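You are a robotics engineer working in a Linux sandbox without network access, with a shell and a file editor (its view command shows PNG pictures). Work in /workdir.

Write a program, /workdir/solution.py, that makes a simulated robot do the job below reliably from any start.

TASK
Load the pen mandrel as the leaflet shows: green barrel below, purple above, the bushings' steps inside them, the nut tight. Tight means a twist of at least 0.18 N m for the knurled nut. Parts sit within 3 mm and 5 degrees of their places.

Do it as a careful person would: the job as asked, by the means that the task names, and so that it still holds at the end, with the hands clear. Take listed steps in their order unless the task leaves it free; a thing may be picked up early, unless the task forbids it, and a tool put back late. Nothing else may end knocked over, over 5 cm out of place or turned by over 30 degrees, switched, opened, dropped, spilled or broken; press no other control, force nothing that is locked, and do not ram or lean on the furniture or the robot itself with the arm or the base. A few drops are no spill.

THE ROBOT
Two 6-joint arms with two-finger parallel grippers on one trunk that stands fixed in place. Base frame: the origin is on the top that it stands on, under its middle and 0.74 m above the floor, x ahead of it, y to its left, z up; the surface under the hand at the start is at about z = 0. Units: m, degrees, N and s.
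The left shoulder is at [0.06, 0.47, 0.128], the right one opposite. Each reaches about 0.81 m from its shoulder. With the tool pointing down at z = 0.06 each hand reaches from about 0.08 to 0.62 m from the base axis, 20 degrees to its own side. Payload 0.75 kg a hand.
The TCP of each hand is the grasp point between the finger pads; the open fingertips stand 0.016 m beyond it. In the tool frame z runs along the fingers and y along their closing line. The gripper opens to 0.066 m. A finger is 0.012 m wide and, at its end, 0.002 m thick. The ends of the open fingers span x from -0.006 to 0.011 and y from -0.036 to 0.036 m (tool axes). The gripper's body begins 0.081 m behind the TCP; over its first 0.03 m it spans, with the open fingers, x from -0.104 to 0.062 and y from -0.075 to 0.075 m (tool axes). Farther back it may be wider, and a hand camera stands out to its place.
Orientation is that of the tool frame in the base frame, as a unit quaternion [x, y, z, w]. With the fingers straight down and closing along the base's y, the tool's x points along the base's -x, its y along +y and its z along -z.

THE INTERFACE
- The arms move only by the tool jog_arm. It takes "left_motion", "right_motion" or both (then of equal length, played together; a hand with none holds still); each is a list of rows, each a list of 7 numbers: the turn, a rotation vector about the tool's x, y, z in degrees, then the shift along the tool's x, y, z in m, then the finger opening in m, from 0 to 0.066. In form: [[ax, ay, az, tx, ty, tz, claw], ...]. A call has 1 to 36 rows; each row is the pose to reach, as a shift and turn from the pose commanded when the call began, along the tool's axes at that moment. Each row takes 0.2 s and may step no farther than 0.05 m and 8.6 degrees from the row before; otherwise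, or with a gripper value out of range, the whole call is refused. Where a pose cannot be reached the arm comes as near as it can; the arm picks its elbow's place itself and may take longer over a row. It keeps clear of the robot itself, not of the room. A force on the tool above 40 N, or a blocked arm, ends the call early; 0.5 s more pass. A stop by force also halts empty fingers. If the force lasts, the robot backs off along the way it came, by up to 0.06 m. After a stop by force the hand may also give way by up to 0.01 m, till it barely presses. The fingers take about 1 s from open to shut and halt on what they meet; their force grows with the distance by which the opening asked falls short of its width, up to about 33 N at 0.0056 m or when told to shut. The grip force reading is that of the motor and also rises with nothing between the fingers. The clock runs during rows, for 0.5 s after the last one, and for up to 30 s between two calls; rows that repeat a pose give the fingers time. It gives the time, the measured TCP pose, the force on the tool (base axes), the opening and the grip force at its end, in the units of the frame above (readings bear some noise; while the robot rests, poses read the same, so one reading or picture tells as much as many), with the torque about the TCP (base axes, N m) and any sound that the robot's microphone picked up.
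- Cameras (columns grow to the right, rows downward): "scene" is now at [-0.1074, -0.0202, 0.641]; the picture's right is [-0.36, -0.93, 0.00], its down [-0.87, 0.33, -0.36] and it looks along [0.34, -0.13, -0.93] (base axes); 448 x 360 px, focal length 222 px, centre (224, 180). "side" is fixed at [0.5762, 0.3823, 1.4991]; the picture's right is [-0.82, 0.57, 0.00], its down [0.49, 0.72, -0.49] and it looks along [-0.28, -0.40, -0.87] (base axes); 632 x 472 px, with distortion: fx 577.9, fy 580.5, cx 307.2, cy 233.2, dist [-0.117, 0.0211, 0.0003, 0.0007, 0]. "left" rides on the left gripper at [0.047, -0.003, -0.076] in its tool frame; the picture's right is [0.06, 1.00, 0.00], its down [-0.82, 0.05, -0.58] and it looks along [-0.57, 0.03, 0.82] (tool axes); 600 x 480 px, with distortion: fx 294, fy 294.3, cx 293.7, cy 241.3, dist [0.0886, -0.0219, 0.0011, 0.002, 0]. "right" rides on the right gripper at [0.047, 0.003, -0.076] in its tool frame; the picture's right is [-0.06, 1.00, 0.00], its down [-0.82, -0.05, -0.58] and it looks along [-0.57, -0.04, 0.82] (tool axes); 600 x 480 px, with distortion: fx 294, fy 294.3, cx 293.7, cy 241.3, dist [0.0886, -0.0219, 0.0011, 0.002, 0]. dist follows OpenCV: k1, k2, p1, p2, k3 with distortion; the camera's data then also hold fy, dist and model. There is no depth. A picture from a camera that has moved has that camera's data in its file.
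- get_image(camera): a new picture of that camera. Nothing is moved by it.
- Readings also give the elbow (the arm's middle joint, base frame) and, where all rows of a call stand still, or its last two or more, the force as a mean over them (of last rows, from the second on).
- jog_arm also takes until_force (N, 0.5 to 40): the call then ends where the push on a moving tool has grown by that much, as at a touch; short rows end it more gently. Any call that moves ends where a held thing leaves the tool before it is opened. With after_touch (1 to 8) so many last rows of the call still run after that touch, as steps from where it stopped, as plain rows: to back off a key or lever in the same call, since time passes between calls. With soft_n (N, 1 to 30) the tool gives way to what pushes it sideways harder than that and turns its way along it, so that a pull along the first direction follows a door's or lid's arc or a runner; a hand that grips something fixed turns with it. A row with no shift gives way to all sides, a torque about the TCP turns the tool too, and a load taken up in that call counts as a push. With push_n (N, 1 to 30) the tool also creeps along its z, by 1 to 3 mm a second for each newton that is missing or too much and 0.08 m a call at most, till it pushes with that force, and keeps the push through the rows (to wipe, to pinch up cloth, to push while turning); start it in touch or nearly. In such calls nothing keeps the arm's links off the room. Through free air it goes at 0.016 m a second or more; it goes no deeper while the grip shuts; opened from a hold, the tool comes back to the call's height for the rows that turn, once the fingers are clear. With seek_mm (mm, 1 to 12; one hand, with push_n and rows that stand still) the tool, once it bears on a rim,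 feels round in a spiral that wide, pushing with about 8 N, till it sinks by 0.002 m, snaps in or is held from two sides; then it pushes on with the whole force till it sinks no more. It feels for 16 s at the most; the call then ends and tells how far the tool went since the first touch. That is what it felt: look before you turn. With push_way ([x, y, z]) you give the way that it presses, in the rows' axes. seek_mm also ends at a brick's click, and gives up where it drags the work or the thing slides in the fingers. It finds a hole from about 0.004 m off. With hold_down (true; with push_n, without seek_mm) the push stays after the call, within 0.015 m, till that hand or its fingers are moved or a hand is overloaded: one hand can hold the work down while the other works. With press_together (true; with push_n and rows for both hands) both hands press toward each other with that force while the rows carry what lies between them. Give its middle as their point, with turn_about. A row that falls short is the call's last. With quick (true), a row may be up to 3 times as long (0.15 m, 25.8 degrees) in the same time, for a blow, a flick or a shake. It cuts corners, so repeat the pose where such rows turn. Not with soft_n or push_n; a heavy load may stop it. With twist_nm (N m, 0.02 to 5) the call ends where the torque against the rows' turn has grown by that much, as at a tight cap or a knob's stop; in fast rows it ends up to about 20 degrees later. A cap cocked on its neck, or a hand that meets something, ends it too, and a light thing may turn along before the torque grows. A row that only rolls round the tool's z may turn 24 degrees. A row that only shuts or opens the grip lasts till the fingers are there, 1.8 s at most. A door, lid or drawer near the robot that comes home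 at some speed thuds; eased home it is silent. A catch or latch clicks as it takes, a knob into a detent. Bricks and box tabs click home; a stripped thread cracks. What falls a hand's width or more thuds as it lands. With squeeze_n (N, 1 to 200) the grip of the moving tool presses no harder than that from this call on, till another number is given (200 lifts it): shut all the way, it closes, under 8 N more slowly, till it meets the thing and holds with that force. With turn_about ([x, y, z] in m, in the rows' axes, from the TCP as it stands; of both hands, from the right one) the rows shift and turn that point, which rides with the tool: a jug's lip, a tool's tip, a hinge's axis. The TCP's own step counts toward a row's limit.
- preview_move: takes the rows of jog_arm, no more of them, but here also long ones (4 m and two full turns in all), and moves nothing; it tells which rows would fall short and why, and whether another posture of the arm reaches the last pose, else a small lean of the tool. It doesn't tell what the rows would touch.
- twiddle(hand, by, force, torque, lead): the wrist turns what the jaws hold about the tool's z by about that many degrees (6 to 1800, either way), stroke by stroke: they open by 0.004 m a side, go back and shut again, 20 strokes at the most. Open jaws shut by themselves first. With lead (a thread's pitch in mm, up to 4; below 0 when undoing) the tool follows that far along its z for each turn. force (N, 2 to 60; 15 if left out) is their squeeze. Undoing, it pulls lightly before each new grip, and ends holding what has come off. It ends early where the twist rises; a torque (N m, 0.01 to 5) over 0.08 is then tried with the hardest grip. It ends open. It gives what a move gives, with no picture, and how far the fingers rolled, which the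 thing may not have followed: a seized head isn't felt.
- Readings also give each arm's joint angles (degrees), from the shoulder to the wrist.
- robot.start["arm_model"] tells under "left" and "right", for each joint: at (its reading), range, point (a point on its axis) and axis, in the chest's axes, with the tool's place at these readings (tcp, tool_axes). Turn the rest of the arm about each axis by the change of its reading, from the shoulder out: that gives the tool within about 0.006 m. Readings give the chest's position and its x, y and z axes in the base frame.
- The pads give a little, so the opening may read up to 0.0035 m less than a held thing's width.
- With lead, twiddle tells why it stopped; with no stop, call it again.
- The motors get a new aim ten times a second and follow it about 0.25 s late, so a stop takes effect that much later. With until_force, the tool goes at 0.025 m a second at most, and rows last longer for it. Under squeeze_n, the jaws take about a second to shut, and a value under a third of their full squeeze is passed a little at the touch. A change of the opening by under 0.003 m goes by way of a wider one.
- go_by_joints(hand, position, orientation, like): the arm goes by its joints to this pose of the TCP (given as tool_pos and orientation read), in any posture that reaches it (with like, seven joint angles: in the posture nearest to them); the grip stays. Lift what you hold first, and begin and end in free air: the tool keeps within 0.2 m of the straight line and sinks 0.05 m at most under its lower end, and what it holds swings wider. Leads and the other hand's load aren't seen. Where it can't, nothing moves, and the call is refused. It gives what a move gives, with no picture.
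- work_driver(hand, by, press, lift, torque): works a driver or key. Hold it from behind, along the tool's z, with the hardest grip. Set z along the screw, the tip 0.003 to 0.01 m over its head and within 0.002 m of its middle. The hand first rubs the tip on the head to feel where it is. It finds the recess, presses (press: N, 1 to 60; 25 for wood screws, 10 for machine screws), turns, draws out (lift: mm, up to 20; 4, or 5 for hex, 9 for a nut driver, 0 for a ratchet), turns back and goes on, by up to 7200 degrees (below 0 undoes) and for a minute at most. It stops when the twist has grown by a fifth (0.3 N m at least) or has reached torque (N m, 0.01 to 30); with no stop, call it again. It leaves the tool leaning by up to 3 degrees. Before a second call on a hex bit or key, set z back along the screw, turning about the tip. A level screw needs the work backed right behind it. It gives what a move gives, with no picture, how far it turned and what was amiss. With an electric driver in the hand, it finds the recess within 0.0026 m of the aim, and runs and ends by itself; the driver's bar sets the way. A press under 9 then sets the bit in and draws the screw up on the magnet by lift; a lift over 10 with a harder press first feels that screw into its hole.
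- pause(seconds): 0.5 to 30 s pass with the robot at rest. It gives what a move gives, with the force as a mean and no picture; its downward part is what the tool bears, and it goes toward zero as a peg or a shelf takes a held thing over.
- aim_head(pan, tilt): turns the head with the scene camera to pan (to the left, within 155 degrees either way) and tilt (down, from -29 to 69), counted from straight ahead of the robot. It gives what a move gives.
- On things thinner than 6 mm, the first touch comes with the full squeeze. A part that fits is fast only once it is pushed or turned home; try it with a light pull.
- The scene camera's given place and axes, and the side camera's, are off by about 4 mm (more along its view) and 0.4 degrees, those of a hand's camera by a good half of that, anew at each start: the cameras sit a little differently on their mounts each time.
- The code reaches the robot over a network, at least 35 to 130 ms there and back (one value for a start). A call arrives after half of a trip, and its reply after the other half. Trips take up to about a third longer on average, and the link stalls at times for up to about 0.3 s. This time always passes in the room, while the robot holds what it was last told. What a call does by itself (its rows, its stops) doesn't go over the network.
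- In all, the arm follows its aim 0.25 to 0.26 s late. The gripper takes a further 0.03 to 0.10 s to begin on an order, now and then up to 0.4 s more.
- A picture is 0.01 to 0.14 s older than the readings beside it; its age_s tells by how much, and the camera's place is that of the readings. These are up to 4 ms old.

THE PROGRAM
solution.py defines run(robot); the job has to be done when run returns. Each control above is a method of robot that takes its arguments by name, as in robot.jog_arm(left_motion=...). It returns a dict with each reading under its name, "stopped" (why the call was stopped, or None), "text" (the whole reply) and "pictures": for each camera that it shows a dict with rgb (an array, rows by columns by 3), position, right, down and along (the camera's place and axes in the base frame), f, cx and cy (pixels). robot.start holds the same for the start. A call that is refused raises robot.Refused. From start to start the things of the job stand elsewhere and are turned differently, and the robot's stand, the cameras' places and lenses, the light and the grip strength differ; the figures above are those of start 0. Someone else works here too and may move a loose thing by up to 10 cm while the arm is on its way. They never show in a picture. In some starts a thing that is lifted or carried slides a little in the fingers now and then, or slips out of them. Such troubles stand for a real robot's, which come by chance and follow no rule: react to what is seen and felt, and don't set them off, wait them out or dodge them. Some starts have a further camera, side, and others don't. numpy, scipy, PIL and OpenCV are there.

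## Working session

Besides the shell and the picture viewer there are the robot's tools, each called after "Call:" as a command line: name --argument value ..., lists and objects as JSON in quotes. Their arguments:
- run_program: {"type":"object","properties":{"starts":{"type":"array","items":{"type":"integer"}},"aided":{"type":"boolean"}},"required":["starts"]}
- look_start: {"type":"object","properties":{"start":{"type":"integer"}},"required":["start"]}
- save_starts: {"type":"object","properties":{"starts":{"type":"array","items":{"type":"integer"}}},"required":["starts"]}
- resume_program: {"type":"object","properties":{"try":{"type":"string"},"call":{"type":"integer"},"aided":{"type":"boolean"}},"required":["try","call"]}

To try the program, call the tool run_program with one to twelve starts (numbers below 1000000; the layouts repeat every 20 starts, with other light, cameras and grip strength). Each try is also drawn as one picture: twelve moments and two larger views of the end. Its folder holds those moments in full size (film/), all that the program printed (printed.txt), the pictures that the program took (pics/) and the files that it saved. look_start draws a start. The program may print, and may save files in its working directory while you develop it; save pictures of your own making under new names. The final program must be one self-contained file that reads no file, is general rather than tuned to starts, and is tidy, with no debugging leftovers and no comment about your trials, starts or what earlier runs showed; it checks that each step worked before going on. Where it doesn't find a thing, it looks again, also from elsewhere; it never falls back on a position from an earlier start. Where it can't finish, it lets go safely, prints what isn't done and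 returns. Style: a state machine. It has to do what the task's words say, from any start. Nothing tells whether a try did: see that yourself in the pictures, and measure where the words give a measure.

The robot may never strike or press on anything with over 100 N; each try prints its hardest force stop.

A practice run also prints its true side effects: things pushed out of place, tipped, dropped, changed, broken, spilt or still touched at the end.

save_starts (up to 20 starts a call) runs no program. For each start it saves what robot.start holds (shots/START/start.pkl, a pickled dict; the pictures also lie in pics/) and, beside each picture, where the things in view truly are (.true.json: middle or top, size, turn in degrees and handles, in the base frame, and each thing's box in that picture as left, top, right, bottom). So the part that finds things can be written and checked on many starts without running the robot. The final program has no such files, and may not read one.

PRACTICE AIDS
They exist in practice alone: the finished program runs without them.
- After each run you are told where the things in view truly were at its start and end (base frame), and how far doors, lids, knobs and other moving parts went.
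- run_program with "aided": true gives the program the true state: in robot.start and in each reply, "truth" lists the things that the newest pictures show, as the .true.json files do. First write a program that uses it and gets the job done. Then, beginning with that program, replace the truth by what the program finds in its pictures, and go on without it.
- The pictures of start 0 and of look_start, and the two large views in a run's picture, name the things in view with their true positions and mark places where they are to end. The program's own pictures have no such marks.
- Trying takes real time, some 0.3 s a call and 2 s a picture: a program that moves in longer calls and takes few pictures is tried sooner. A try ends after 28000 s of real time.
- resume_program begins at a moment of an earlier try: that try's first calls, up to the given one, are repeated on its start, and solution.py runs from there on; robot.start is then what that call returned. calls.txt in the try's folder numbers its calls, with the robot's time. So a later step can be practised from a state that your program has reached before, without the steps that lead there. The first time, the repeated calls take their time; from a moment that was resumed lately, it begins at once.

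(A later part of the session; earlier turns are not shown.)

```bash
cd /workdir && cat src/a_geometry.py src/b_things.py src/c_picture.py
```

```text
"""Loads a pen mandrel with the right arm.

The arm's readings are first corrected against the hand camera. Then each part is found, picked up,
threaded on the rod, carried down to its seat and checked, and last the nut is screwed tight.
"""
from dataclasses import dataclass, field
from itertools import product

import cv2
import numpy as np
from scipy import ndimage
from scipy.optimize import least_squares, linear_sum_assignment
from scipy.spatial.transform import Rotation

UP = np.array([0.0, 0.0, 1.0])
MM = 0.001


# ---------------------------------------------------------------- geometry

def unit(v):
    return v / (np.linalg.norm(v, axis=-1, keepdims=True) + 1e-12)


def turn(rotvec):
    return Rotation.from_rotvec(rotvec).as_matrix()


def rotvec(matrix):
    return Rotation.from_matrix(matrix).as_rotvec()


def heading(yaw):
    return np.array([np.cos(np.radians(yaw)), np.sin(np.radians(yaw)), 0.0])


def bearing(v):
    return float(np.degrees(np.arctan2(v[1], v[0])))


def angle(a, b):
    return float(np.degrees(np.arccos(np.clip(unit(a) @ unit(b), -1, 1))))


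def apart(a, b):
    """The level distance between two points."""
    return float(np.linalg.norm((a - b)[:2]))


def at_height(p, z):
    return np.array([p[0], p[1], z])


def tool_axes(yaw, lean=0.0):
    """The tool pointing down with its camera looking toward yaw; lean swings the fingers that way."""
    return Rotation.from_euler("ZY", [yaw, 180 - lean], degrees=True).as_matrix()


def line(a, b, count):
    """Points along an edge, each row with the edge's direction: [x, y, z, dx, dy, dz]."""
    a, b = np.asarray(a, float), np.asarray(b, float)
    share = (np.arange(count)[:, None] + 0.5) / count
    return np.hstack([a + (b - a) * share, np.tile(unit(b - a), (count, 1))])


def slab_edges(middle, yaw, length, width, bottom, top, eye, pitch):
    """The edges of a flat box that can be seen from eye."""
    along, across = heading(yaw) * length / 2, heading(yaw + 90) * width / 2
    edges = []
    for out, half in ((along, across), (across, -along), (-along, -across), (-across, along)):
        faces_eye = (eye - middle - out) @ out > 0
        heights = [top] if not faces_eye else [bottom] if top - bottom < 4 * MM else [bottom, top]
        for z in heights:
            mid = at_height(middle, z) + out
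            edges.append(line(mid - half, mid + half, int(2 * np.linalg.norm(half) / pitch)))
    return np.vstack(edges)


def twist(position, axes, to_position, to_axes):
    """The turn and the shift that lead from one pose to another."""
    return np.concatenate([rotvec(to_axes @ axes.T), to_position - position])


def twisted(position, axes, by):
    return position + by[3:], turn(by[:3]) @ axes


def raised(pose, by):
    return pose[0] + by * UP, pose[1]


def moved(edges, by, centre):
    """Edge rows after a twist about centre; several twists give as many copies."""
    by = np.asarray(by)
    back = np.swapaxes(turn(by[..., :3]), -1, -2)
    return np.concatenate([(edges[:, :3] - centre) @ back + centre + by[..., None, 3:], edges[:, 3:] @ back], axis=-1)


def shifted(edges, by):
    """Edge rows after a level shift or one in space; several shifts give as many copies."""
    by = np.asarray(by)
    return edges + np.concatenate([by, np.zeros((*by.shape[:-1], 6 - by.shape[-1]))], axis=-1)[..., None, :]


def grid(reach, pitch):
    ticks = pitch * np.arange(-round(reach / pitch), round(reach / pitch) + 1)
    return np.stack(np.meshgrid(ticks, ticks), axis=-1).reshape(-1, 2)


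def best_of(trials):
    """Of tuples that begin with a merit, the one with the highest."""
    return max(trials, key=lambda trial: trial[0])


def tamed(misfit, scale):
    """Residuals whose squares grow only slowly beyond scale, so that stray matches count little."""
    return np.sign(misfit) * scale * np.sqrt(np.log1p((misfit / scale) ** 2))


def climb(score, spread, widths, count=500):
    """The offsets, within about spread, that score best: found by sampling ever more narrowly."""
    draw = np.random.default_rng(0).multivariate_normal
    middle, scatter = np.zeros(len(spread)), np.eye(len(spread))
    for width in widths:
        trials = draw(middle, scatter, count)
        merit = score(trials * spread, width) * np.exp(-0.01 * (trials ** 2).sum(axis=1))
        best = trials[np.argsort(-merit)[:count // 12]]
        middle, scatter = best[:count // 24].mean(axis=0), 1.3 * np.cov(best.T) + 0.0004 * np.eye(len(spread))
    return middle * spread


class Body:
    """A turned shape, given in mm: outline (radius, height) from foot to top, sharp rims, and bore."""

    def __init__(self, outline, rims, bore=0.0, pitch=1.5):
        self.radii, self.heights = np.array(outline, float).T * MM
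        self.rims = np.array(rims, float).reshape(-1, 2) * MM
        self.bore, self.pitch = bore * MM, pitch * MM
        self.length, self.radius = self.heights[-1], self.radii.max()
        self.belly = self.heights[self.radii > self.radius - 0.1 * MM].mean()

    def hides(self, points, foot, axis, eye):
        """Which of the points lie behind this body."""
        steps = np.geomspace(0.7 * MM, 0.22, 48)[:, None, None]
        steps = np.minimum(steps, np.linalg.norm(eye - points, axis=1)[:, None])
        probes = points + steps * unit(eye - points) - foot
        height = probes @ axis
        radius = np.linalg.norm(probes - height[..., None] * axis, axis=-1)
        skin = 0.15 * MM
        inside = ((height > skin) & (height < self.length - skin) & (radius > self.bore)
                  & (radius < np.interp(height, self.heights, self.radii) - skin))
        return inside.any(axis=0)

    def edges(self, foot, axis, eye):
        """The silhouette and the rims that can be seen from eye."""
        eye_height = (eye - foot) @ axis
        near = eye - foot - eye_height * axis
        distance, near = np.linalg.norm(near) + 1e-9, unit(near)
        side = np.cross(axis, near)
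        edges = []
        for r0, r1, h0, h1 in zip(self.radii, self.radii[1:], self.heights, self.heights[1:]):
            count = int((h1 - h0) / self.pitch)
            if not count:
                continue
            slope = (r1 - r0) / (h1 - h0)
            h = h0 + (h1 - h0) * (np.arange(count)[:, None] + 0.5) / count
            r = r0 + slope * (h - h0)
            cos = (r + slope * (eye_height - h)) / distance
            for sign in (-1, 1):
                out = cos * near + sign * np.sqrt(np.maximum(1 - cos ** 2, 0)) * side
                rows = np.hstack([foot + r * out + h * axis, unit(axis + slope * out)])
                edges.append(rows[np.abs(cos[:, 0]) < 0.97])
        for r, h in self.rims:
            count = max(12, int(2 * np.pi * r / self.pitch))
            a = 2 * np.pi * (np.arange(count)[:, None] + 0.5) / count
            out = np.cos(a) * near + np.sin(a) * side
            edges.append(np.hstack([foot + r * out + h * axis, np.cross(axis, out)]))
        edges = np.vstack(edges)
        return edges[~self.hides(edges[:, :3], foot, axis, eye)]


@dataclass
class Solid:
    """A body at a place."""
    body: Body
    foot: np.ndarray
    axis: np.ndarray = field(default_factory=UP.copy)

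    @property
    def middle(self):
        return self.foot + self.axis * self.body.length / 2

    @property
    def top(self):
        return self.foot + self.axis * self.body.length

    @property
    def lies(self):
        return abs(self.axis[2]) < 0.5

    def reversed(self):
        return Solid(self.body, self.top, -self.axis)

    def edges(self, eye, others=()):
        return unhidden(self.body.edges(self.foot, self.axis, eye), eye, others)

    def moved(self, by, centre):
        row = moved(np.concatenate([self.foot, self.axis])[None], by, centre)[0]
        return Solid(self.body, row[:3], row[3:])

    def into(self, position, axes):
        return Solid(self.body, (self.foot - position) @ axes, self.axis @ axes)

    def out_of(self, position, axes):
        return Solid(self.body, position + axes @ self.foot, axes @ self.axis)


def unhidden(edges, eye, solids):
    for solid in solids:
        edges = edges[~solid.body.hides(edges[:, :3], solid.foot, solid.axis, eye)]
    return edges


# ---------------------------------------------------------------- the things

BOARD_LENGTH, BOARD_WIDTH, BOARD_TOP = 0.56, 0.16, 0.014
BOARD_TINT = 0.195, -0.295   # log of red over green, and of blue over green
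MAT_WIDTH, MAT_TOP = 0.14, 0.016

DISC = Body([(60, 0), (60, 18.5), (56, 22.2)], [(60, 0), (60, 18.5), (56, 22.2)], pitch=5)
COLLAR = Body([(11, 0), (11, 11.8)], [(11, 11.8)], pitch=3)
SHAFT = Body([(3.08, 0), (3.08, 171)], [], pitch=4)
THREAD = Body([(3.08, 0), (3.08, 14.7), (1.9, 16)], [(3.08, 14.7)], pitch=1)
THREAD_PITCH = 1.27 * MM
STEP = 7 * MM


@dataclass(eq=False)
class Kind:
    """A kind of part, with its foot being the end that goes on the rod first."""
    name: str
    body: Body
    colour: str
    grip: float             # how high over the foot the pads take it
    sunk: float = 0.0       # how far the foot goes into the part below it
    socketed: bool = False  # whether it is kept with its step in a socket

    @property
    def reversible(self):
        return np.allclose(self.body.radii, self.body.radii[::-1], atol=0.01 * MM, rtol=0)


def barrel(length):
    heights = np.linspace(0, length, 10)
    radii = 10.2 - 1.5 * (2 * heights / length - 1) ** 2
    return Body(list(zip(radii, heights)), [(8.7, 0), (8.7, length), (5.55, 0), (5.55, length)], bore=5.3)


def bushing(step_below, step_above):
    low = 7 * step_below
    high = low + 14
    outline, rims = [(7.7, low), (7.7, high)], [(7.7, low), (7.7, high), (3.9, 0), (3.9, high + 7 * step_above)]
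    if step_below:
        outline, rims = [(4.3, 0), (5.2, 2), (5.2, 7), *outline], [*rims, (5.2, low)]
    if step_above:
        outline, rims = [*outline, (5.2, high), (5.2, high + 5), (4.3, high + 7)], [*rims, (5.2, high)]
    return Body(outline, rims, bore=3.2, pitch=1.2)


SPACER = Kind("black spacer", Body([(9.1, 0), (9.1, 20)], [(9.1, 0), (9.1, 20), (3.45, 0), (3.45, 20)], 3.2),
              "black", 0.014)
STEP_UP = Kind("lower end bushing", bushing(False, True), "steel", 0.013)
DOUBLE = Kind("double bushing", bushing(True, True), "steel", 0.022, STEP, socketed=True)
STEP_DOWN = Kind("upper end bushing", bushing(True, False), "steel", 0.022, STEP, socketed=True)
GREEN = Kind("green barrel", barrel(54), "green", 0.030, STEP)
PURPLE = Kind("purple barrel", barrel(44), "purple", 0.024, STEP)
NUT = Kind("knurled nut", Body([(8, 0), (8, 6), (13.8, 6), (13.8, 18)],
                               [(8, 0), (13.8, 6), (13.8, 18), (3.9, 0), (3.9, 18)], 3.0), "brass", 0.014)
ORDER = (SPACER, STEP_UP, GREEN, DOUBLE, PURPLE, STEP_DOWN, SPACER, NUT)

COLOURS = {
    "green": lambda red, blue, light: (red < -0.15) & (blue < -0.15),
    "purple": lambda red, blue, light: (red > 0.1) & (blue > 0.2),
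    "brass": lambda red, blue, light: (red > 0.05) & (blue < -0.65),
    "black": lambda red, blue, light: (np.abs(red) < 0.17) & (np.abs(blue) < 0.24) & (light < 4.6),
    "steel": lambda red, blue, light: (np.abs(red) < 0.14) & (np.abs(blue) < 0.16),
}


# ---------------------------------------------------------------- pictures

class Picture:
    """A picture with its lens and its camera's pose, and the search for a model's edges in it."""

    def __init__(self, data):
        self.rgb = data["rgb"]
        self.eye = np.array(data["position"], float)
        self.axes = Rotation.from_matrix(np.array([data["right"], data["down"], data["along"]]).T).as_matrix()
        self.focal = np.array([data["f"], data.get("fy", data["f"])])
        self.centre = np.array([data["cx"], data["cy"]])
        self.dist = np.array(data.get("dist", np.zeros(5)), float)
        self.size = np.array(self.rgb.shape[1::-1])
        self.tone = cv2.GaussianBlur(16 * np.sqrt(self.rgb.astype(np.float32) + 4), (0, 0), 0.7)
        light = np.log(cv2.GaussianBlur(self.rgb.astype(np.float32), (0, 0), 0.7) + 6)
        self.red, self.blue, self.light = light[..., 0] - light[..., 1], light[..., 2] - light[..., 1], light[..., 1]
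        self.blocked = np.zeros(self.rgb.shape[:2], bool)

    def balance(self, wood):
        """Takes out the camera's colour cast, by points that lie on the board."""
        pixels = self.project(wood)
        columns, rows = pixels[self.shows(pixels)].astype(int).T
        if len(rows) > 40:
            for plane, usual in zip((self.red, self.blue), BOARD_TINT):
                plane -= np.clip(np.median(plane[rows, columns]) - usual, -0.12, 0.12)

    def project(self, points):
        local = (points - self.eye) @ self.axes
        depth = np.maximum(local[..., 2], MM)
        x, y = local[..., 0] / depth, local[..., 1] / depth
        k1, k2, p1, p2, k3 = self.dist
        r2 = np.minimum(x * x + y * y, 2.5)
        gain = 1 + r2 * (k1 + r2 * (k2 + r2 * k3))
        u = x * gain + 2 * p1 * x * y + p2 * (r2 + 2 * np.minimum(x * x, 2.5))
        v = y * gain + 2 * p2 * x * y + p1 * (r2 + 2 * np.minimum(y * y, 2.5))
        return np.clip(np.stack([u, v], axis=-1) * self.focal + self.centre, -3000, 3000)

    def on_plane(self, pixel, z):
        """Where the ray through a pixel meets the level plane at z; None if it never does."""
        matrix = np.array([[self.focal[0], 0, self.centre[0]], [0, self.focal[1], self.centre[1]], [0, 0, 1]])
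        ideal = cv2.undistortPoints(np.array([[pixel]], float), matrix, self.dist).ravel()
        ray = self.axes @ np.append(ideal, 1)
        return self.eye + ray * (z - self.eye[2]) / ray[2] if ray[2] < -0.05 else None

    def shows(self, pixels):
        inside = ((pixels > 2) & (pixels < self.size - 3)).all(axis=-1)
        index = np.clip(pixels, 0, self.size - 1).astype(int)
        return inside & ~self.blocked[index[..., 1], index[..., 0]]

    @staticmethod
    def sample(image, pixels):
        flat = pixels.reshape(-1, pixels.shape[-2], 2).astype(np.float32)
        values = cv2.remap(image, flat[..., 0], flat[..., 1], cv2.INTER_LINEAR, borderMode=cv2.BORDER_REPLICATE)
        return values.reshape(pixels.shape[:-1] + image.shape[2:])

    def trace(self, edges):
        """The pixels of edge points, and the unit normals there."""
        pixels = self.project(edges[..., :3])
        along = unit(self.project(edges[..., :3] + 1e-4 * edges[..., 3:]) - pixels)
        return pixels, np.stack([-along[..., 1], along[..., 0]], axis=-1)

    def support(self, edges, width=1.0):
        """How well each set of edge points lies on edges of the picture that run the same way, 0 to 1."""
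        pixels, normals = self.trace(edges)
        along = normals[..., ::-1] * [1, -1]
        across, lengthwise = (np.linalg.norm(self.sample(self.tone, pixels + width * way)
                                             - self.sample(self.tone, pixels - width * way), axis=-1)
                              for way in (normals, along))
        step = np.maximum(across - lengthwise - 1.5 * width, 0)
        shown = self.shows(pixels)
        return (step / (step + 10) * shown).sum(axis=-1) / np.maximum(shown.sum(axis=-1), 0.4 * shown.shape[-1])

    def match(self, edges, reach):
        """For each edge point the picture's edge within reach pixels: its place, normal and weight."""
        pixels, normals = self.trace(edges)
        offsets = np.arange(-reach - 1, reach + 1.01, 0.5)
        probes = pixels[:, None] + offsets[:, None] * normals[:, None]
        along = (normals[:, ::-1] * [1, -1])[:, None]
        tone = sum(self.sample(self.tone, probes + k * along) for k in (-1, 0, 1)) / 3
        slope = np.linalg.norm(tone[:, 2:] - tone[:, :-2], axis=2)
        before, here, after = slope[:, :-2], slope[:, 1:-1], slope[:, 2:]
        offsets = offsets[2:-2]
        merit = np.minimum(here, 25) * np.exp(-(offsets / reach) ** 2) * ((here >= before) & (here >= after))
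        best = np.arange(len(edges)), merit.argmax(axis=1)
        bend = np.minimum(before[best] - 2 * here[best] + after[best], -1e-6)
        offset = offsets[best[1]] + np.clip(0.25 * (before[best] - after[best]) / bend, -0.25, 0.25)
        weight = np.clip((here[best] - 2) / 8, 0, 1) * (merit[best] > 0) * self.shows(pixels)
        return pixels + offset[:, None] * normals, normals, weight

    def misfit(self, edges, matches):
        targets, normals, weight = matches
        return ((self.project(edges[:, :3]) - targets) * normals).sum(axis=1) * weight

    def agreement(self, edges):
        """The share of the edge points in view that lie within a pixel of an edge of the picture."""
        targets, normals, weight = self.match(edges, 2.5)
        near = np.abs(self.misfit(edges, (targets, normals, 1))) < 1
        return (near & (weight > 0.25)).sum() / max(self.shows(self.project(edges[:, :3])).sum(), 20)

    def covered_by(self, corners):
        """The mask of a flat shape with these corners."""
        rim = np.vstack([line(a, b, 12)[:, :3] for a, b in zip(corners, np.roll(corners, 1, axis=0))])
        mask = cv2.fillPoly(np.zeros(self.blocked.shape, np.uint8), [np.round(self.project(rim)).astype(np.int32)], 1)
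        return mask > 0

    def blobs(self, mask, least):
        """The middle pixel and the area of each patch of a mask."""
        _, _, stats, middles = cv2.connectedComponentsWithStats((mask & ~self.blocked).astype(np.uint8))
        return [(middle, area) for middle, area in zip(middles[1:], stats[1:, 4]) if area >= least]

    def scale(self, point):
        """Pixels to the metre at a point."""
        return self.focal[0] / max((point - self.eye) @ self.axes[:, 2], MM)
```

```bash
cd /workdir && cat src/e_scene.py src/f_parts.py
```

```text
# ---------------------------------------------------------------- the board and the stand

@dataclass
class Scene:
    """Where the board lies, where the mandrel stands on it, and how many parts are on their seats."""
    board: np.ndarray
    yaw: float
    foot: np.ndarray
    loaded: int = 0

    def change(self, by):
        self.board, self.foot = self.board + [*by[:2], 0], self.foot + [*by[3:5], 0]
        self.yaw += np.degrees(by[2])

    def stand(self):
        solids, foot = [], self.foot
        for body in (DISC, COLLAR, SHAFT, THREAD):
            solids.append(Solid(body, foot))
            foot = solids[-1].top
        return solids

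    def seats(self):
        """Every part as it is to sit on the rod."""
        solids, top = [], self.stand()[1].top
        for kind in ORDER:
            solids.append(Solid(kind.body, top - kind.sunk * UP))
            top = solids[-1].top
        return solids

    def stack(self):
        return self.seats()[:self.loaded]

    @property
    def tip(self):
        return self.stand()[-1].top

    def board_points(self):
        points = grid(BOARD_LENGTH / 2 - 0.01, 0.01)
        points = points[(np.abs(points[:, 0]) > MAT_WIDTH / 2) & (np.abs(points[:, 1]) < BOARD_WIDTH / 2 - 0.005)]
        return at_height(self.board, BOARD_TOP) + points @ [heading(self.yaw), heading(self.yaw + 90)]

    def mat_corners(self):
        middle = at_height(self.board, MAT_TOP)
        return [middle + heading(self.yaw + yaw) * 0.75 * MAT_WIDTH for yaw in range(45, 360, 90)]

    def off_middle(self, point):
        return [abs((point - self.board) @ heading(self.yaw + quarter)) for quarter in (0, 90)]

    def surrounds(self, point):
        """Whether a part could stand at this point: on the board or near it, and beside the mandrel's base."""
        along, across = self.off_middle(point)
        return max(along - BOARD_LENGTH / 2, across - BOARD_WIDTH / 2) < 0.1 and apart(point, self.foot) > DISC.radius

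    def room(self, point, taken):
        """How free a point of the board is from the board's rim and from these points."""
        along, across = self.off_middle(point)
        rim = min(BOARD_LENGTH / 2 - along, BOARD_WIDTH / 2 - across)
        return min(1.5 * rim, *(apart(point, other) for other in taken))

    def ground(self, point):
        """The height of the board, the mat or the table under a point."""
        along, across = self.off_middle(point)
        if max(along, across) < MAT_WIDTH / 2:
            return MAT_TOP
        return BOARD_TOP if along < BOARD_LENGTH / 2 and across < BOARD_WIDTH / 2 else 0.0

    def board_edges(self, eye):
        edges = np.vstack([slab_edges(self.board, self.yaw, BOARD_LENGTH, BOARD_WIDTH, 0, BOARD_TOP, eye, 0.012),
                           slab_edges(self.board, self.yaw, MAT_WIDTH, MAT_WIDTH, BOARD_TOP, MAT_TOP, eye, 0.005)])
        return unhidden(edges, eye, self.stand()[:1])

    def stand_edges(self, eye, others=()):
        solids = self.stand()
        return np.vstack([solid.edges(eye, [*solids[1:], *self.stack(), *others]) for solid in solids])

    def stack_edges(self, eye, others=()):
        stack = self.stack()
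        return [solid.edges(eye, [*stack, self.stand()[2], *others])[::3] for solid in stack]

    def edges(self, eye):
        return np.vstack([self.board_edges(eye), self.stand_edges(eye)])


def find_disc(picture):
    """The feet of all teal patches that have the size and the outline of the mandrel's base, best first."""
    teal = ndimage.binary_opening((picture.red < -0.16) & (np.abs(picture.blue) < 0.2))
    found = []
    for pixel, area in picture.blobs(teal, 150):
        middle = picture.on_plane(pixel, MAT_TOP + DISC.length * 0.7)
        if middle is None or not 0.3 < area / (np.pi * (DISC.radius * picture.scale(middle)) ** 2) < 1.8:
            continue
        foot = at_height(middle, MAT_TOP)
        edges = Solid(DISC, foot).edges(picture.eye)
        shift = climb(lambda trials, width: picture.support(shifted(edges, trials), width),
                      np.full(2, 8 * MM), (3, 2, 1), 240)
        found.append((picture.support(shifted(edges, shift)), foot + [*shift, 0]))
    return [foot for merit, foot in sorted(found, key=lambda item: -item[0])]


def find_scene(picture):
    """The mandrel on its board, as a picture from afar shows them; None if it doesn't."""
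    for foot in find_disc(picture):
        shifts = grid(0.03, 0.006)
        trials = []
        for yaw in range(0, 180, 2):
            edges = Scene(foot, yaw, foot).board_edges(picture.eye)
            merit = picture.support(shifted(edges, shifts), 1.5)
            trials.append((merit.max(), yaw, tuple(shifts[merit.argmax()])))
        merit, yaw, shift = max(trials)
        if merit > 0.33:
            return Scene(foot + [*shift, 0], yaw, foot)
    return None


def align(picture, edges_from, spread):
    """Moves a picture's camera, within about spread, till the given edges lie on the picture's."""
    edges = edges_from(picture.eye)
    edges = edges[(np.abs(picture.project(edges[:, :3]) - picture.size / 2) < picture.size * 0.6).all(axis=1)]
    widths = np.geomspace(max(2, spread[0] * picture.focal[0] * 0.8), 1.5, 10)
    by = climb(lambda trials, width: picture.support(moved(edges, trials, picture.eye), width), spread, widths)
    for reach in (4, 3, 2):
        matches = picture.match(moved(edges, by, picture.eye), reach)
        by = least_squares(lambda x: np.append(tamed(picture.misfit(moved(edges, x, picture.eye), matches), reach / 4),
                                               x / spread), by, x_scale=spread).x
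    back = turn(-by[:3])
    picture.eye, picture.axes = picture.eye - back @ by[3:], back @ picture.axes


def calibrate(arm, scene, pictures):
    """Fits the arm's errors and the scene to pictures whose cameras have been aligned with it."""
    views = []
    for picture in pictures:
        board, stand = scene.board_edges(picture.eye), scene.stand_edges(picture.eye)
        views.append((picture, board, stand, picture.match(np.vstack([board, stand]), 2.5)))
    spread = np.append(arm.ERRORS, [0.02, 0.02, 0.1, 0.02, 0.02])

    def misfit(x):
        errors, (bx, by, spin, sx, sy) = x[:-5], x[-5:]
        rows = [x / spread]
        for picture, board, stand, matches in views:
            arm.place(picture, errors)
            edges = np.vstack([moved(board, [0, 0, spin, bx, by, 0], scene.board), stand + [sx, sy, 0, 0, 0, 0]])
            rows.append(0.3 * tamed(picture.misfit(edges, matches), 2))
        return np.concatenate(rows)

    x = least_squares(misfit, np.append(arm.errors, np.zeros(5)), x_scale=spread, ftol=1e-4).x
    arm.errors = x[:-5]
    for picture in pictures:
        arm.place(picture, arm.errors)
    scene.change(x[-5:])


# ---------------------------------------------------------------- the parts

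LEAST_MERIT = 0.36   # how well a part's outline must fit from afar to be worth a closer look


@dataclass(eq=False)
class Sighting:
    """A loose part: for each kind that it might be, how well that fits and where it then stands."""
    merit: dict
    solid: dict

    @property
    def likeliest(self):
        return self.solid[max(self.merit, key=self.merit.get)]


def outline(kind, solid, eye, others=()):
    """The visible edges of a loose part; a step that it stands on is taken to be in its socket."""
    edges = solid.edges(eye, others)
    if kind.socketed and solid.axis[2] > 0.9:
        edges = edges[(edges[:, :3] - solid.foot) @ solid.axis > STEP - 0.1 * MM]
    return edges


def tint(picture, kind, solid):
    """The share of the part's patch in the picture that has the part's colour."""
    across = unit(np.cross(solid.axis, picture.eye - solid.foot))
    points = np.array([solid.foot + solid.axis * solid.body.length * height + across * solid.body.radius * side
                       for height in np.linspace(0.4, 1, 7) for side in np.linspace(-0.8, 0.8, 7)])
    pixels = picture.project(points)
    pixels = np.round(pixels[picture.shows(pixels)]).astype(int)
    values = (plane[pixels[:, 1], pixels[:, 0]] for plane in (picture.red, picture.blue, picture.light))
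    return COLOURS[kind.colour](*values).sum() / max(len(pixels), 20)


def in_view(picture, solid):
    return picture.shows(picture.project(np.array([solid.foot, solid.middle, solid.top]))).sum() >= 2


def quality(picture, edges):
    return (picture.support(edges) + picture.agreement(edges)) / 2


def shifts_along(*directions):
    return np.hstack([np.zeros((len(directions), 3)), directions])


def turns_about(*rotvecs):
    return np.hstack([np.radians(rotvecs), np.zeros((len(rotvecs), 3))])


def refine(picture, edges, centre, ways, start=None):
    """The twist about centre that lays edges on the picture's: a sum of the given ways, each of its likely size."""
    x = np.zeros(len(ways)) if start is None else start
    for reach in (3, 2, 1.5):
        matches = picture.match(moved(edges, x @ ways, centre), reach)
        x = least_squares(lambda x: np.append(tamed(picture.misfit(moved(edges, x @ ways, centre), matches), 0.6), x),
                          x, ftol=1e-4).x
    return x @ ways


def locate(picture, kind, solid, reach):
    """The part where the picture shows it, within reach of where it is expected, and how well it fits."""
    pitch = 1 / picture.scale(solid.middle)
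    for span, width in ((reach, max(1.0, reach / pitch / 20)), (3 * pitch, 1.0)):
        shifts, trials = grid(span, width * pitch), []
        for yaw in np.radians((-10, -5, 0, 5, 10)) if solid.lies else (0,):
            turned = solid.moved([0, 0, yaw, 0, 0, 0], solid.middle)
            merit = picture.support(shifted(outline(kind, turned, picture.eye), shifts), width)
            trials.append((merit.max(), Solid(solid.body, turned.foot + [*shifts[merit.argmax()], 0], turned.axis)))
        solid = best_of(trials)[1]
    ways = np.vstack([shifts_along(*np.diag([3, 3, 0.7]) * MM), turns_about([0, 0, 3 * solid.lies])])
    solid = solid.moved(refine(picture, outline(kind, solid, picture.eye), solid.middle, ways), solid.middle)
    return solid, quality(picture, outline(kind, solid, picture.eye))


def is_there(solid, merit):
    """Whether a close look bears a part out. One that lies mirrors the board, so its outline is fainter."""
    return merit > (0.36 if solid.lies else 0.45)


def locate_held(picture, solid, axes, pads):
    """The part that is held at pads by a tool with these axes, which may have slid or tipped, and how well it fits."""
    across, closing, along = axes.T

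    def fit(solid, give):
        ways = np.vstack([shifts_along(across * 2 * MM, closing * 0.6 * MM, along * give * MM),
                          turns_about(closing * 2 * give, across * 0.5)])
        for spread in (1.0, 0.25):
            steps = spread * np.linspace(-2.5, 2.5, 15)
            trials = np.stack(np.meshgrid(steps, [0], steps, steps, [0]), axis=-1).reshape(-1, 5)
            merit = picture.support(moved(solid.edges(picture.eye)[::2], trials @ ways, pads), 1 + 1.5 * spread)
            best = (merit * np.exp(-0.01 * (trials ** 2).sum(axis=1))).argmax()
            solid = solid.moved(trials[best] @ ways, pads)
        solid = solid.moved(refine(picture, solid.edges(picture.eye), pads, ways), pads)
        return solid, quality(picture, solid.edges(picture.eye))

    as_gripped, slid = fit(solid, 0.3), fit(solid, 3)
    return slid if slid[1] > as_gripped[1] + 0.05 else as_gripped


def standing(kind, point, scene):
    return Solid(kind.body, at_height(point, scene.ground(point) + 2 * MM * kind.socketed))


def lying(kind, point, scene, yaw):
    middle = at_height(point, scene.ground(point) + kind.body.radius)
    return Solid(kind.body, middle - heading(yaw) * kind.body.length / 2, heading(yaw))


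def spots(pictures, scene, colour, height, least):
    """Where patches of a colour, of a part's size, are on the board or near it, if so high over the ground."""
    found = []
    for picture in pictures:
        mask = COLOURS[colour](picture.red, picture.blue, picture.light)
        if colour in ("black", "steel"):
            mask &= ~picture.covered_by(scene.mat_corners())
        for pixel, area in picture.blobs(ndimage.binary_opening(ndimage.binary_closing(mask, iterations=2)), 10):
            point = picture.on_plane(pixel, BOARD_TOP + height)
            if point is not None and scene.surrounds(point) and least < area / picture.scale(point) ** 2 < 0.05 ** 2:
                found.append(picture.on_plane(pixel, scene.ground(point) + height))
    return found


def clusters(points, width, least):
    """The middles of the groups of at least so many points, the fullest first."""
    middles = []
    while points:
        group = max(([other for other in points if apart(other, point) < width] for point in points), key=len)
        middles += [np.mean(group, axis=0)] * (len(group) >= least)
        points = [point for point in points if not any(point is other for other in group)]
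    return middles


def lying_spots(pictures, scene, kind):
    return clusters(spots(pictures, scene, kind.colour, kind.body.radius, kind.body.radius ** 2), 8 * MM, 2)


def weigh(pictures, kind, solid, others):
    """How well the nearest pictures together support a guess, and the place near it where they do."""
    shifts, votes, weights = grid(9 * MM, 0.75 * MM), [], []
    side = round(len(shifts) ** 0.5)
    pictures = [picture for picture in pictures if in_view(picture, solid)]
    pictures = sorted(pictures, key=lambda picture: np.linalg.norm(picture.eye - solid.foot))[:4]
    for picture in pictures:
        edges = outline(kind, solid, picture.eye, others)
        if len(edges) > 20:
            merit = picture.support(shifted(edges[::len(edges) // 100 + 1], shifts)).reshape(side, side)
            votes.append(0.4 * merit + 0.6 * ndimage.maximum_filter(merit, 3))
            weights.append(picture.scale(solid.middle))
    if not votes:
        return 0.0, solid
    merit = np.average(votes, axis=0, weights=weights).ravel()
    solid = Solid(solid.body, solid.foot + [*shifts[merit.argmax()], 0], solid.axis)
    colour = np.mean([tint(picture, kind, solid) for picture in pictures])
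    return merit.max() * min(1.0, 0.5 + colour / 0.5) * (1.0 if len(votes) > 1 else 0.8), solid


def weigh_lying(pictures, kind, point, scene):
    """How well the pictures support a part that lies near a point, and how it then lies."""
    yaws = np.arange(0, 180 if kind.reversible else 360, 20)
    for turns in ((-7, 0, 7), (-3, 0, 3), ()):
        merit, solid = best_of(weigh(pictures, kind, lying(kind, point, scene, yaw), scene.stand()) for yaw in yaws)
        point, yaws = solid.middle, np.add(bearing(solid.axis), turns)
    return merit, solid


def find_parts(pictures, scene, kinds, fallen=None):
    """The loose parts of these kinds that the pictures show; one of the fallen kind may lie on its side."""
    rated = []
    for kind in kinds:
        for point in clusters(spots(pictures, scene, kind.colour, 0.7 * kind.body.length, 20 * MM ** 2), 5 * MM, 1):
            rated.append((*weigh(pictures, kind, standing(kind, point, scene), scene.stand()), kind))
        if kind is fallen:
            for point in lying_spots(pictures, scene, kind):
                rated.append((*weigh_lying(pictures, kind, point, scene), kind))
    found = []
    for merit, solid, kind in sorted(rated, key=lambda item: -item[0]):
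        same = [part for part in found if apart(part.likeliest.middle, solid.middle) < 14 * MM]
        if same:
            same[0].merit.setdefault(kind, merit)
            same[0].solid.setdefault(kind, solid)
        elif merit > LEAST_MERIT:
            found.append(Sighting({kind: merit}, {kind: solid}))
    return found


def assign(sightings, wanted):
    """Shares the sightings out among the wanted kinds so that they fit best together: (kind, sighting) pairs."""
    merit = np.array([[part.merit.get(kind, 0.0) for part in sightings] for kind in wanted])
    return [(wanted[row], sightings[column]) for row, column in zip(*linear_sum_assignment(-merit ** 2))
            if merit[row, column] > LEAST_MERIT]
```

```bash
cd /workdir && ls runs | tail -14; cat dev/calls.py; cat dev/trace.py; cat dev/logwrap.py; grep -n -i "double" runs/027_start127/trace.txt | head -40
```

```text
026_start85
026_start92
027_start120
027_start121
027_start122
027_start123
027_start124
027_start125
027_start126
027_start127
027_start128
027_start129
027_start130
027_start131
from dbg import *
L=load(sys.argv[1])
for k in range(int(sys.argv[2]),min(len(L),int(sys.argv[3]))):
    n,kw,r=L[k]
    x=[a for a in r.get('text','').split('\n') if not a.startswith(('time','left_','right_','chest','head','right joints','left joints'))]
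    print(k,n,len(kw.get('right_motion',[])),{a:b for a,b in kw.items() if a!='right_motion'},r.get('time',''),r.get('right_tool_pos',''),r.get('right_joint angles',''),r.get('right_ft_force',''),r.get('right_ft_torque',''),x if n!='get_image' else '')


# ---- dev tracing
import time as _time, functools as _ft
np.set_printoptions(precision=4, suppress=True, linewidth=200)
_N=[0]
import builtins as _bi
_TF=open('trace.txt','w',buffering=1)
def print(*a,**k):
    k.pop('flush',None); _bi.print(*a,file=_TF,**k)
    if a and not str(a[0]).startswith((' ','[')): _bi.print(f'[{len(_LOG.calls)-1}]',*a)
def _ov(name,pic,sets,around=None,half=110,sc=2):
    im=cv2.resize((255*(pic.rgb[...,::-1]/255.)**.75).astype(np.uint8),None,fx=sc,fy=sc,interpolation=cv2.INTER_CUBIC)
    for edges,col in zip(sets,[(0,0,255),(0,255,255),(255,255,0)]):
        uv=pic.project(edges[:,:3]); ok=pic.shows(uv)
        for u in (uv[ok]+.5)*sc-.5: cv2.circle(im,(int(round(u[0]*16)),int(round(u[1]*16))),13,col,-1,cv2.LINE_AA,4)
    if around is not None:
        c=(np.clip(pic.project(around),half,pic.size-half)*sc).astype(int); h=half*sc
        im=im[c[1]-h:c[1]+h,c[0]-h:c[0]+h]
    im=im[::-1,::-1].copy(); _N[0]+=1
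    cv2.putText(im,f'{_N[0]} c{len(_LOG.calls)-1} {name}',(3,16),0,.55,(255,255,255),2)
    cv2.imwrite(f'ov{_N[0]:03d}_{name.split()[0]}.jpg',im,[1,92])
def _wrap(owner,name,after,before=None):
    f=owner[name] if isinstance(owner,dict) else getattr(owner,name,None)
    if f is None: return
    @_ft.wraps(f)
    def g(*a,**k):
        if before: before(*a,**k)
        r=f(*a,**k)
        if after: after(r,*a,**k)
        return r
    if isinstance(owner,dict): owner[name]=g
    else: setattr(owner,name,g)
def _truth(job):
    for n,kw,r in reversed(_LOG.calls):
        if r.get('truth'):
            st=[t for t in r['truth'] if t['name']=='mandrel stand']
            if not st: return
            c=np.array(st[0]['centre'])
            o=[f"{t['name']} {((np.array(t['centre'])-c)[:2]*1e3).round().tolist()} z{t.get('foot_top_z')} t{t.get('tilt')}" for t in r['truth'] if np.linalg.norm((np.array(t['centre'])-c)[:2])<.03 and 'board' not in t['name'] and 'stand' not in t['name']]
            print('      truth:',c[:2],'yaw',st[0]['yaw'],'; '.join(o)); return
def _state(name):
    def before(job,*a,**k):
        print(f"[{len(_LOG.calls)-1}] t={getattr(job.arm,'reply',{}).get('time')} {name}", ORDER[job.loaded].name if job.loaded<8 else '',flush=True)
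    _wrap(Job,name,None,before)
for _n in 'find_mandrel survey search choose approach line_up pick_up carry thread lower check reseat screw finish lean_to feel_in back_off take_stock get_clear let_go refind recover give_up put_down lay_out confirm tighten start_nut run_down'.split(): _state(_n)
def _call(r,arm,control,**k):
    rep=arm.reply
    x=[a for a in rep['text'].split('\n') if not a.startswith(('stops so','time','left_','right_','chest','head','right joints','left joints'))]
    opts={a:b for a,b in k.items() if a not in('right_motion','push_way')}
    if x or opts or not r: print(f'   [{len(_LOG.calls)-1}]',opts,'p',arm.position,'f',rep['right_ft_force'],'tz',rep['right_ft_torque'][2],'w',arm.opening,x or '')
_wrap(Arm,'call',_call)
_wrap(Arm,'settle',lambda r,arm,pose,**k: print('      settle',r<.003,(twist(*arm.pose,*pose)*([57.3]*3+[1e3]*3)).round(1)))
def _loc(r,pic,kind,solid,reach):
    print(f'      locate {kind.name} {r[1]:.2f} by',((r[0].foot-solid.foot)*1e3).round(1))
    if r[1]>.5 or reach<.007: _ov(f'loc {kind.name} {r[1]:.2f}',pic,[outline(kind,r[0],pic.eye)],r[0].middle)
_wrap(globals(),'locate',_loc)
def _held(r,pic,solid,axes,pads):
    print(f'      held {r[1]:.2f} foot by',((r[0].foot-solid.foot)@axes*1e3).round(1),'axis',np.degrees(solid.axis@axes)[:2].round(1),'->',np.degrees(r[0].axis@axes)[:2].round(1))
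    _ov(f'held {r[1]:.2f}',pic,[r[0].edges(pic.eye)],r[0].middle)
_wrap(globals(),'locate_held',_held)
def _rod(by,job,pic,hidden_by=()):
    e=moved(job.scene.stand_edges(pic.eye,hidden_by),by,job.scene.tip)
    print('      rod',(by*([57.3]*3+[1e3]*3)).round(1),'agr %.2f'%pic.agreement(e)); _truth(job)
    if hidden_by: _ov('rod',pic,[e],job.scene.tip)
_wrap(Job,'sight_rod',_rod)
def _rise(r,job,pic):
    print('      rise',job.kind.name,None if r is None else round(r*1e3,1))
    so=job.seat
    _ov('rise',pic,[shifted(so.edges(pic.eye),[0,0,r or 0]),job.scene.stand_edges(pic.eye,[so])],so.middle)
_wrap(Job,'rise',_rise)
def _found(r,pics,scene,kinds,*a,**k):
    print('      scene',scene)
    for p in r: print('      ',p.likeliest.middle,'L%.0f'%bearing(p.likeliest.axis) if p.likeliest.lies else '',{k.name:round(float(m),2) for k,m in p.merit.items()})
_wrap(globals(),'find_parts',_found)
_wrap(globals(),'calibrate',lambda _,arm,sc,pics: print('      cal',np.round([p.agreement(sc.edges(p.eye)) for p in pics],2),np.degrees(arm.errors[:5]).round(1)))
_wrap(Job,'down_to',lambda r,job,foot,**k: print('      down_to %.4f left %.1f'%(foot[2],r*1e3)))
def _hold(r,job):
    A=job.arm; sw,le,pads=job.hold; so=job.part.solid[job.kind]
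    print('      hold' if r else '      NO HOLD','swing %.0f lean %.0f edge %.1f'%(sw,le,pads[0]*1e3-3),'LIES %.0f'%((bearing(so.axis)+sw-A.outward(so.middle)+180)%360-180) if so.lies else '')
_wrap(Job,'choose_hold',_hold)
def _grip(r,A,claw,**k):
    if claw==0: print('      r_read %.4f'%apart(A.reading[1]+A.reading[2]@PADS,A.shoulder),np.degrees(A.reading[0]).round(1))
_wrap(Arm,'grip',_grip)
def _tr(job):
    for n,kw,r in reversed(_LOG.calls):
        if r.get('truth'): return [(t['name'][:1],t['centre'],t.get('yaw'),t.get('tilt')) for t in r['truth'] if t['name'] in('mandrel stand','knurled nut')]
_wrap(Job,'take_nut',lambda r,job,*a: print('      took',job.placed.foot,_tr(job)))
_wrap(Arm,'roll',lambda r,A,by,rows,**k: print('      rolled',r,'j7 %.0f'%np.degrees(A.reading[0][5]),A.torque[2],A.opening))


# ---- dev logging
import pickle as _pickle
class _Log:
    def __init__(s, robot, replay=None):
        s._r = robot; s.Refused = robot.Refused; s.start = robot.start; s.calls = []; s.replay = replay or []
        if replay: s.start = replay.pop(0)[2]
        s.calls.append(('start', {}, s._pack(s.start)))
    @staticmethod
    def _pack(r):
        r = dict(r)
        if r.get('pictures'):
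            r['pictures'] = {c: dict(p, rgb=cv2.imencode('.png', p['rgb'])[1]) for c, p in r['pictures'].items() if c in ('right', 'scene')}
        return r
    def __getattr__(s, name):
        def call(**kw):
            if s.replay:
                n, _, r = s.replay.pop(0)
                assert n == name, (n, name)
            else:
                try: r = getattr(s._r, name)(**kw)
                except s.Refused as e:
                    s.calls.append((name, kw, dict(refused=str(e)))); raise
            s.calls.append((name, kw, s._pack(r)))
            if 'refused' in r: raise s.Refused(r['refused'])
            return r
        return call
def _load(path):
    L = _pickle.load(open(path, 'rb'))
    for n, kw, r in L:
        for p in (r.get('pictures') or {}).values(): p['rgb'] = cv2.imdecode(p['rgb'], 1)
    return L
_run = run
_LOG = None
def run(robot):
    global _LOG
    _LOG = _Log(robot, _load(_RESUME[0])[:_RESUME[1] + 1] if _RESUME else None)
    try: _run(_LOG)
    finally: _pickle.dump(_LOG.calls, open('log.pkl', 'wb'))
_RESUME = None
13:       [ 0.1651 -0.1208  0.024 ]  {'black spacer': 0.76, 'upper end bushing': 0.44, 'lower end bushing': 0.43, 'double bushing': 0.39}
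15:       [ 0.163  -0.4011  0.0245]  {'lower end bushing': 0.74, 'upper end bushing': 0.62, 'double bushing': 0.57, 'black spacer': 0.4}
16:       [ 0.1631 -0.3416  0.024 ]  {'black spacer': 0.74, 'upper end bushing': 0.48, 'lower end bushing': 0.46, 'double bushing': 0.42}
18:       [ 0.1658 -0.0599  0.0265]  {'upper end bushing': 0.65, 'double bushing': 0.56, 'lower end bushing': 0.49, 'black spacer': 0.46}
19:       [0.1662 0.0003 0.03  ]  {'double bushing': 0.55, 'upper end bushing': 0.49, 'lower end bushing': 0.46, 'black spacer': 0.39}
26:      locate double bushing 0.41 by [-3.5 -0.1  0.2]
60:      locate double bushing 0.71 by [ 1.3  0.9 -0.1]
125:[264] t=263.0 choose double bushing
126:[264] t=263.0 approach double bushing
128:      locate double bushing 0.67 by [ 0.2 -0.   0.1]
132:[267] t=271.3 line_up double bushing
134:[268] t=271.3 pick_up double bushing
135:      locate double bushing 0.61 by [-0.1 -0.1  0.3]
139:[274] t=280.7 carry double bushing
142:[276] t=284.7 thread double bushing
146:[282] t=293.0 feel_in double bushing
151:the double bushing does not go on the rod
152:[285] t=301.5 recover double bushing
153:[285] t=301.5 get_clear double bushing
154:[286] t=303.1 carry double bushing
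157:[288] t=305.1 thread double bushing
163:[295] t=314.7 lower double bushing
166:[296] t=318.8 let_go double bushing
167:[298] t=322.6 check double bushing
169:      rise double bushing 0.0
205:      locate double bushing 0.53 by [ 0.8  0.8 -0.3]
237:      locate double bushing 0.43 by [-1.8 -1.6  0.2]
```

```bash
cd /workdir && sed -n 125,170p runs/027_start127/trace.txt | cut -c1-260; cd dev; python calls.py 027_start127 264 290 | cut -c1-330
```

```text
[264] t=263.0 choose double bushing
[264] t=263.0 approach double bushing
      hold swing 0 lean 0 edge 0.0 
      locate double bushing 0.67 by [ 0.2 -0.   0.1]
      locate upper end bushing 0.62 by [ 0.1  1.1 -0.5]
      locate lower end bushing 0.67 by [-0.6 -2.6  0. ]
      locate black spacer 0.51 by [ 0.3 -2.5 -0.1]
[267] t=271.3 line_up double bushing
      hold swing 0 lean 0 edge 0.0 
[268] t=271.3 pick_up double bushing
      locate double bushing 0.61 by [-0.1 -0.1  0.3]
      settle True [ 0.2 -0.   0.2 -0.3  0.9  0. ]
   [273] {'squeeze_n': 200} p [0.1663 0.0019 0.0455] f [2.6, 11.7, -0.5] tz 0.0 w 0.0145 
      r_read 0.4833 [77.4 30.6 81.1  1.3 67.4 -1.8]
[274] t=280.7 carry double bushing
      held 0.75 foot by [ 1.5 -0.1 -5.8] axis [ 0.1 -0. ] -> [ 3. -0.]
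      rod [-0.   0.1 -0.   0.6  1.1 -0.9] agr 0.74
[276] t=284.7 thread double bushing
      settle True [-0.2 -0.1 -0.  -0.4 -0.3 -0.8]
   [282] {'until_force': 18} p [ 0.2021 -0.2257  0.2635] f [3.3, 5.6, 21.7] tz -0.02 w 0.0148 
      down_to 0.2300 left 10.2
[282] t=293.0 feel_in double bushing
   [283] {'push_n': 8, 'seek_mm': 4} p [ 0.2016 -0.226   0.2537] f [-0.2, 0.3, 1.0] tz 0.0 w 0.0146 ['the right tool went since the first touch: [-0.0005, -0.0004, -0.0098]', 'stopped in row 2 (right hand): it sank and bears again, or is held from two sides; t
   [284] {'until_force': 18} p [ 0.2017 -0.2263  0.2532] f [-2.5, -4.2, -2.7] tz 0.03 w 0.0146 ["stopped in row 3 (right hand): the force on the tool changed by as much as was asked; the commanded pose now lies on the row's line, as far along as the tool got"]
   [285] {'until_force': 18} p [ 0.2018 -0.2261  0.2515] f [-1.5, -1.5, 0.4] tz -0.04 w 0.0146 ["stopped in row 3 (right hand): the force on the tool changed by as much as was asked; the commanded pose now lies on the row's line, as far along as the tool got"]
      down_to 0.2190 left 9.4
the double bushing does not go on the rod
[285] t=301.5 recover double bushing
[285] t=301.5 get_clear double bushing
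[286] t=303.1 carry double bushing
      held 0.61 foot by [ 2.5  0.1 -1.6] axis [ 3. -0.] -> [-10.5   0.1]
      rod [ 0.2 -0.   0.   0.3  0.1 -1. ] agr 0.85
[288] t=305.1 thread double bushing
      settle True [ 0.3 -0.1  0.1  0.   0.6 -0.2]
   [294] {'until_force': 18} p [ 0.1993 -0.2305  0.2532] f [2.3, 5.5, 3.5] tz -0.01 w 0.0146 
      down_to 0.2300 left 0.8
   [295] {'until_force': 18} p [ 0.2004 -0.2304  0.2473] f [-2.4, -2.1, 16.3] tz 0.0 w 0.0146 
      down_to 0.2190 left 5.8
[295] t=314.7 lower double bushing
   [296] {'until_force': 18} p [ 0.2002 -0.2293  0.164 ] f [-0.8, -1.8, 20.0] tz 0.03 w 0.0146 
      down_to 0.1406 left 1.0
[296] t=318.8 let_go double bushing
[298] t=322.6 check double bushing
      rod [-0.2  0.2  0.   0.6  0.8  0.2] agr 0.71
      rise double bushing 0.0
[300] t=326.2 choose purple barrel
264 get_image 0 {'camera': 'right'}      
265 preview_move 16 {}      ['every row is in reach']
266 jog_arm 23 {} 271.3 [0.1641, 0.0136, 0.0895] [77.3, 30.1, 0.0, 73.1, 1.4, 76.6, -2.6] [-1.4, -10.1, 0.4] [-0.29, -0.02, 0.04] []
267 get_image 0 {'camera': 'right'}      
268 preview_move 14 {}      ['every row is in reach']
269 jog_arm 5 {} 275.7 [0.1636, 0.0124, 0.0507] [77.3, 32.0, 0.0, 77.6, 1.4, 70.0, -1.8] [-0.3, 2.4, 2.6] [-0.23, 0.11, -0.01] []
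270 get_image 0 {'camera': 'right'}      
271 jog_arm 1 {} 276.9 [0.163, 0.0053, 0.0368] [77.2, 31.8, 0.0, 80.7, 1.6, 67.3, -2.2] [2.6, 13.4, -1.6] [-0.24, -0.02, 0.04] []
272 jog_arm 1 {} 277.7 [0.1632, 0.0053, 0.0453] [77.2, 30.6, 0.0, 81.0, 1.4, 67.4, -2.0] [2.3, 12.5, -2.5] [0.1, 0.04, -0.03] []
273 jog_arm 3 {'squeeze_n': 200} 279.3 [0.1624, 0.005, 0.0454] [77.4, 30.6, 0.0, 81.1, 1.3, 67.4, -1.8] [2.6, 11.7, -0.5] [0.07, 0.08, 0.0] []
274 jog_arm 4 {} 280.7 [0.1623, 0.0065, 0.0666] [77.4, 29.1, 0.0, 79.3, 1.3, 70.3, -1.8] [0.6, 2.0, -5.0] [0.25, -0.16, 0.03] []
275 jog_arm 17 {} 284.7 [0.197, -0.2299, 0.3056] [58.9, -15.0, 0.0, 91.1, 2.0, 102.4, -2.7] [3.6, 6.1, 3.1] [0.21, -0.19, -0.07] []
276 get_image 0 {'camera': 'right'}      
277 jog_arm 5 {} 288.7 [0.1974, -0.2247, 0.2649] [59.4, -13.5, 0.0, 97.6, 2.0, 97.5, -2.4] [3.1, 5.1, 4.1] [-0.25, 0.1, 0.02] []
278 jog_arm 1 {} 289.5 [0.1984, -0.2229, 0.2664] [59.6, -13.5, 0.0, 97.3, 1.5, 97.1, -2.3] [-1.6, -3.9, -3.4] [-0.2, 0.23, 0.03] []
279 jog_arm 1 {} 290.3 [0.2001, -0.2221, 0.2659] [59.5, -13.0, 0.0, 96.9, 1.5, 97.3, -2.3] [-4.3, -5.4, -6.2] [0.19, -0.16, -0.01] []
280 jog_arm 1 {} 291.1 [0.1999, -0.2219, 0.2644] [59.4, -12.7, 0.0, 96.9, 1.7, 97.4, -2.5] [1.9, 2.8, 8.9] [-0.11, 0.0, -0.01] []
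281 jog_arm 1 {} 291.9 [0.1998, -0.2219, 0.2644] [59.4, -12.7, 0.0, 96.9, 1.7, 97.4, -2.5] [1.3, 2.4, 11.7] [0.02, 0.04, 0.02] []
282 jog_arm 3 {'until_force': 18} 293.0 [0.1994, -0.2218, 0.2631] [59.7, -14.1, 0.0, 98.5, 1.3, 95.2, -2.0] [3.3, 5.6, 21.7] [-0.31, 0.17, -0.02] []
283 jog_arm 2 {'push_n': 8, 'seek_mm': 4, 'push_way': [-0.014273955935908801, 0.004467132461034736, 0.9998881431987854]} 298.5 [0.1988, -0.2221, 0.2532] [59.9, -13.4, 0.0, 99.7, 1.2, 94.8, -1.8] [-0.2, 0.3, 1.0] [0.07, -0.16, 0.0] ['the right tool went since the first touch: [-0.0005, -0.0004, -0.0098]', 'stopped in row 2 (right
284 jog_arm 3 {'until_force': 18} 299.9 [0.1989, -0.2224, 0.2527] [59.7, -13.6, 0.0, 100.0, 1.4, 94.5, -2.1] [-2.5, -4.2, -2.7] [0.35, -0.19, 0.03] ["stopped in row 3 (right hand): the force on the tool changed by as much as was asked; the commanded pose now lies on the row's line, as far along as the tool got"]
285 jog_arm 3 {'until_force': 18} 301.5 [0.1991, -0.2222, 0.251] [59.6, -13.0, 0.0, 99.7, 1.6, 95.0, -2.6] [-1.5, -1.5, 0.4] [0.15, -0.23, -0.04] ["stopped in row 3 (right hand): the force on the tool changed by as much as was asked; the commanded pose now lies on the row's line, as far along as the tool got"]
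286 jog_arm 5 {} 303.1 [0.1994, -0.2221, 0.2995] [59.5, -13.5, 0.0, 90.9, 1.6, 101.6, -2.1] [0.8, 0.1, -4.3] [0.14, -0.19, -0.02] []
287 jog_arm 7 {} 305.1 [0.1986, -0.2248, 0.2965] [59.4, -14.2, 0.0, 92.1, 1.7, 101.0, -2.3] [3.4, 6.8, 4.2] [-0.09, -0.04, -0.01] []
288 get_image 0 {'camera': 'right'}      
289 jog_arm 4 {} 308.9 [0.1966, -0.2261, 0.2624] [59.7, -22.3, 0.0, 106.6, 1.5, 84.2, -2.3] [3.3, 5.6, 4.3] [-0.14, 0.22, 0.0] []
```

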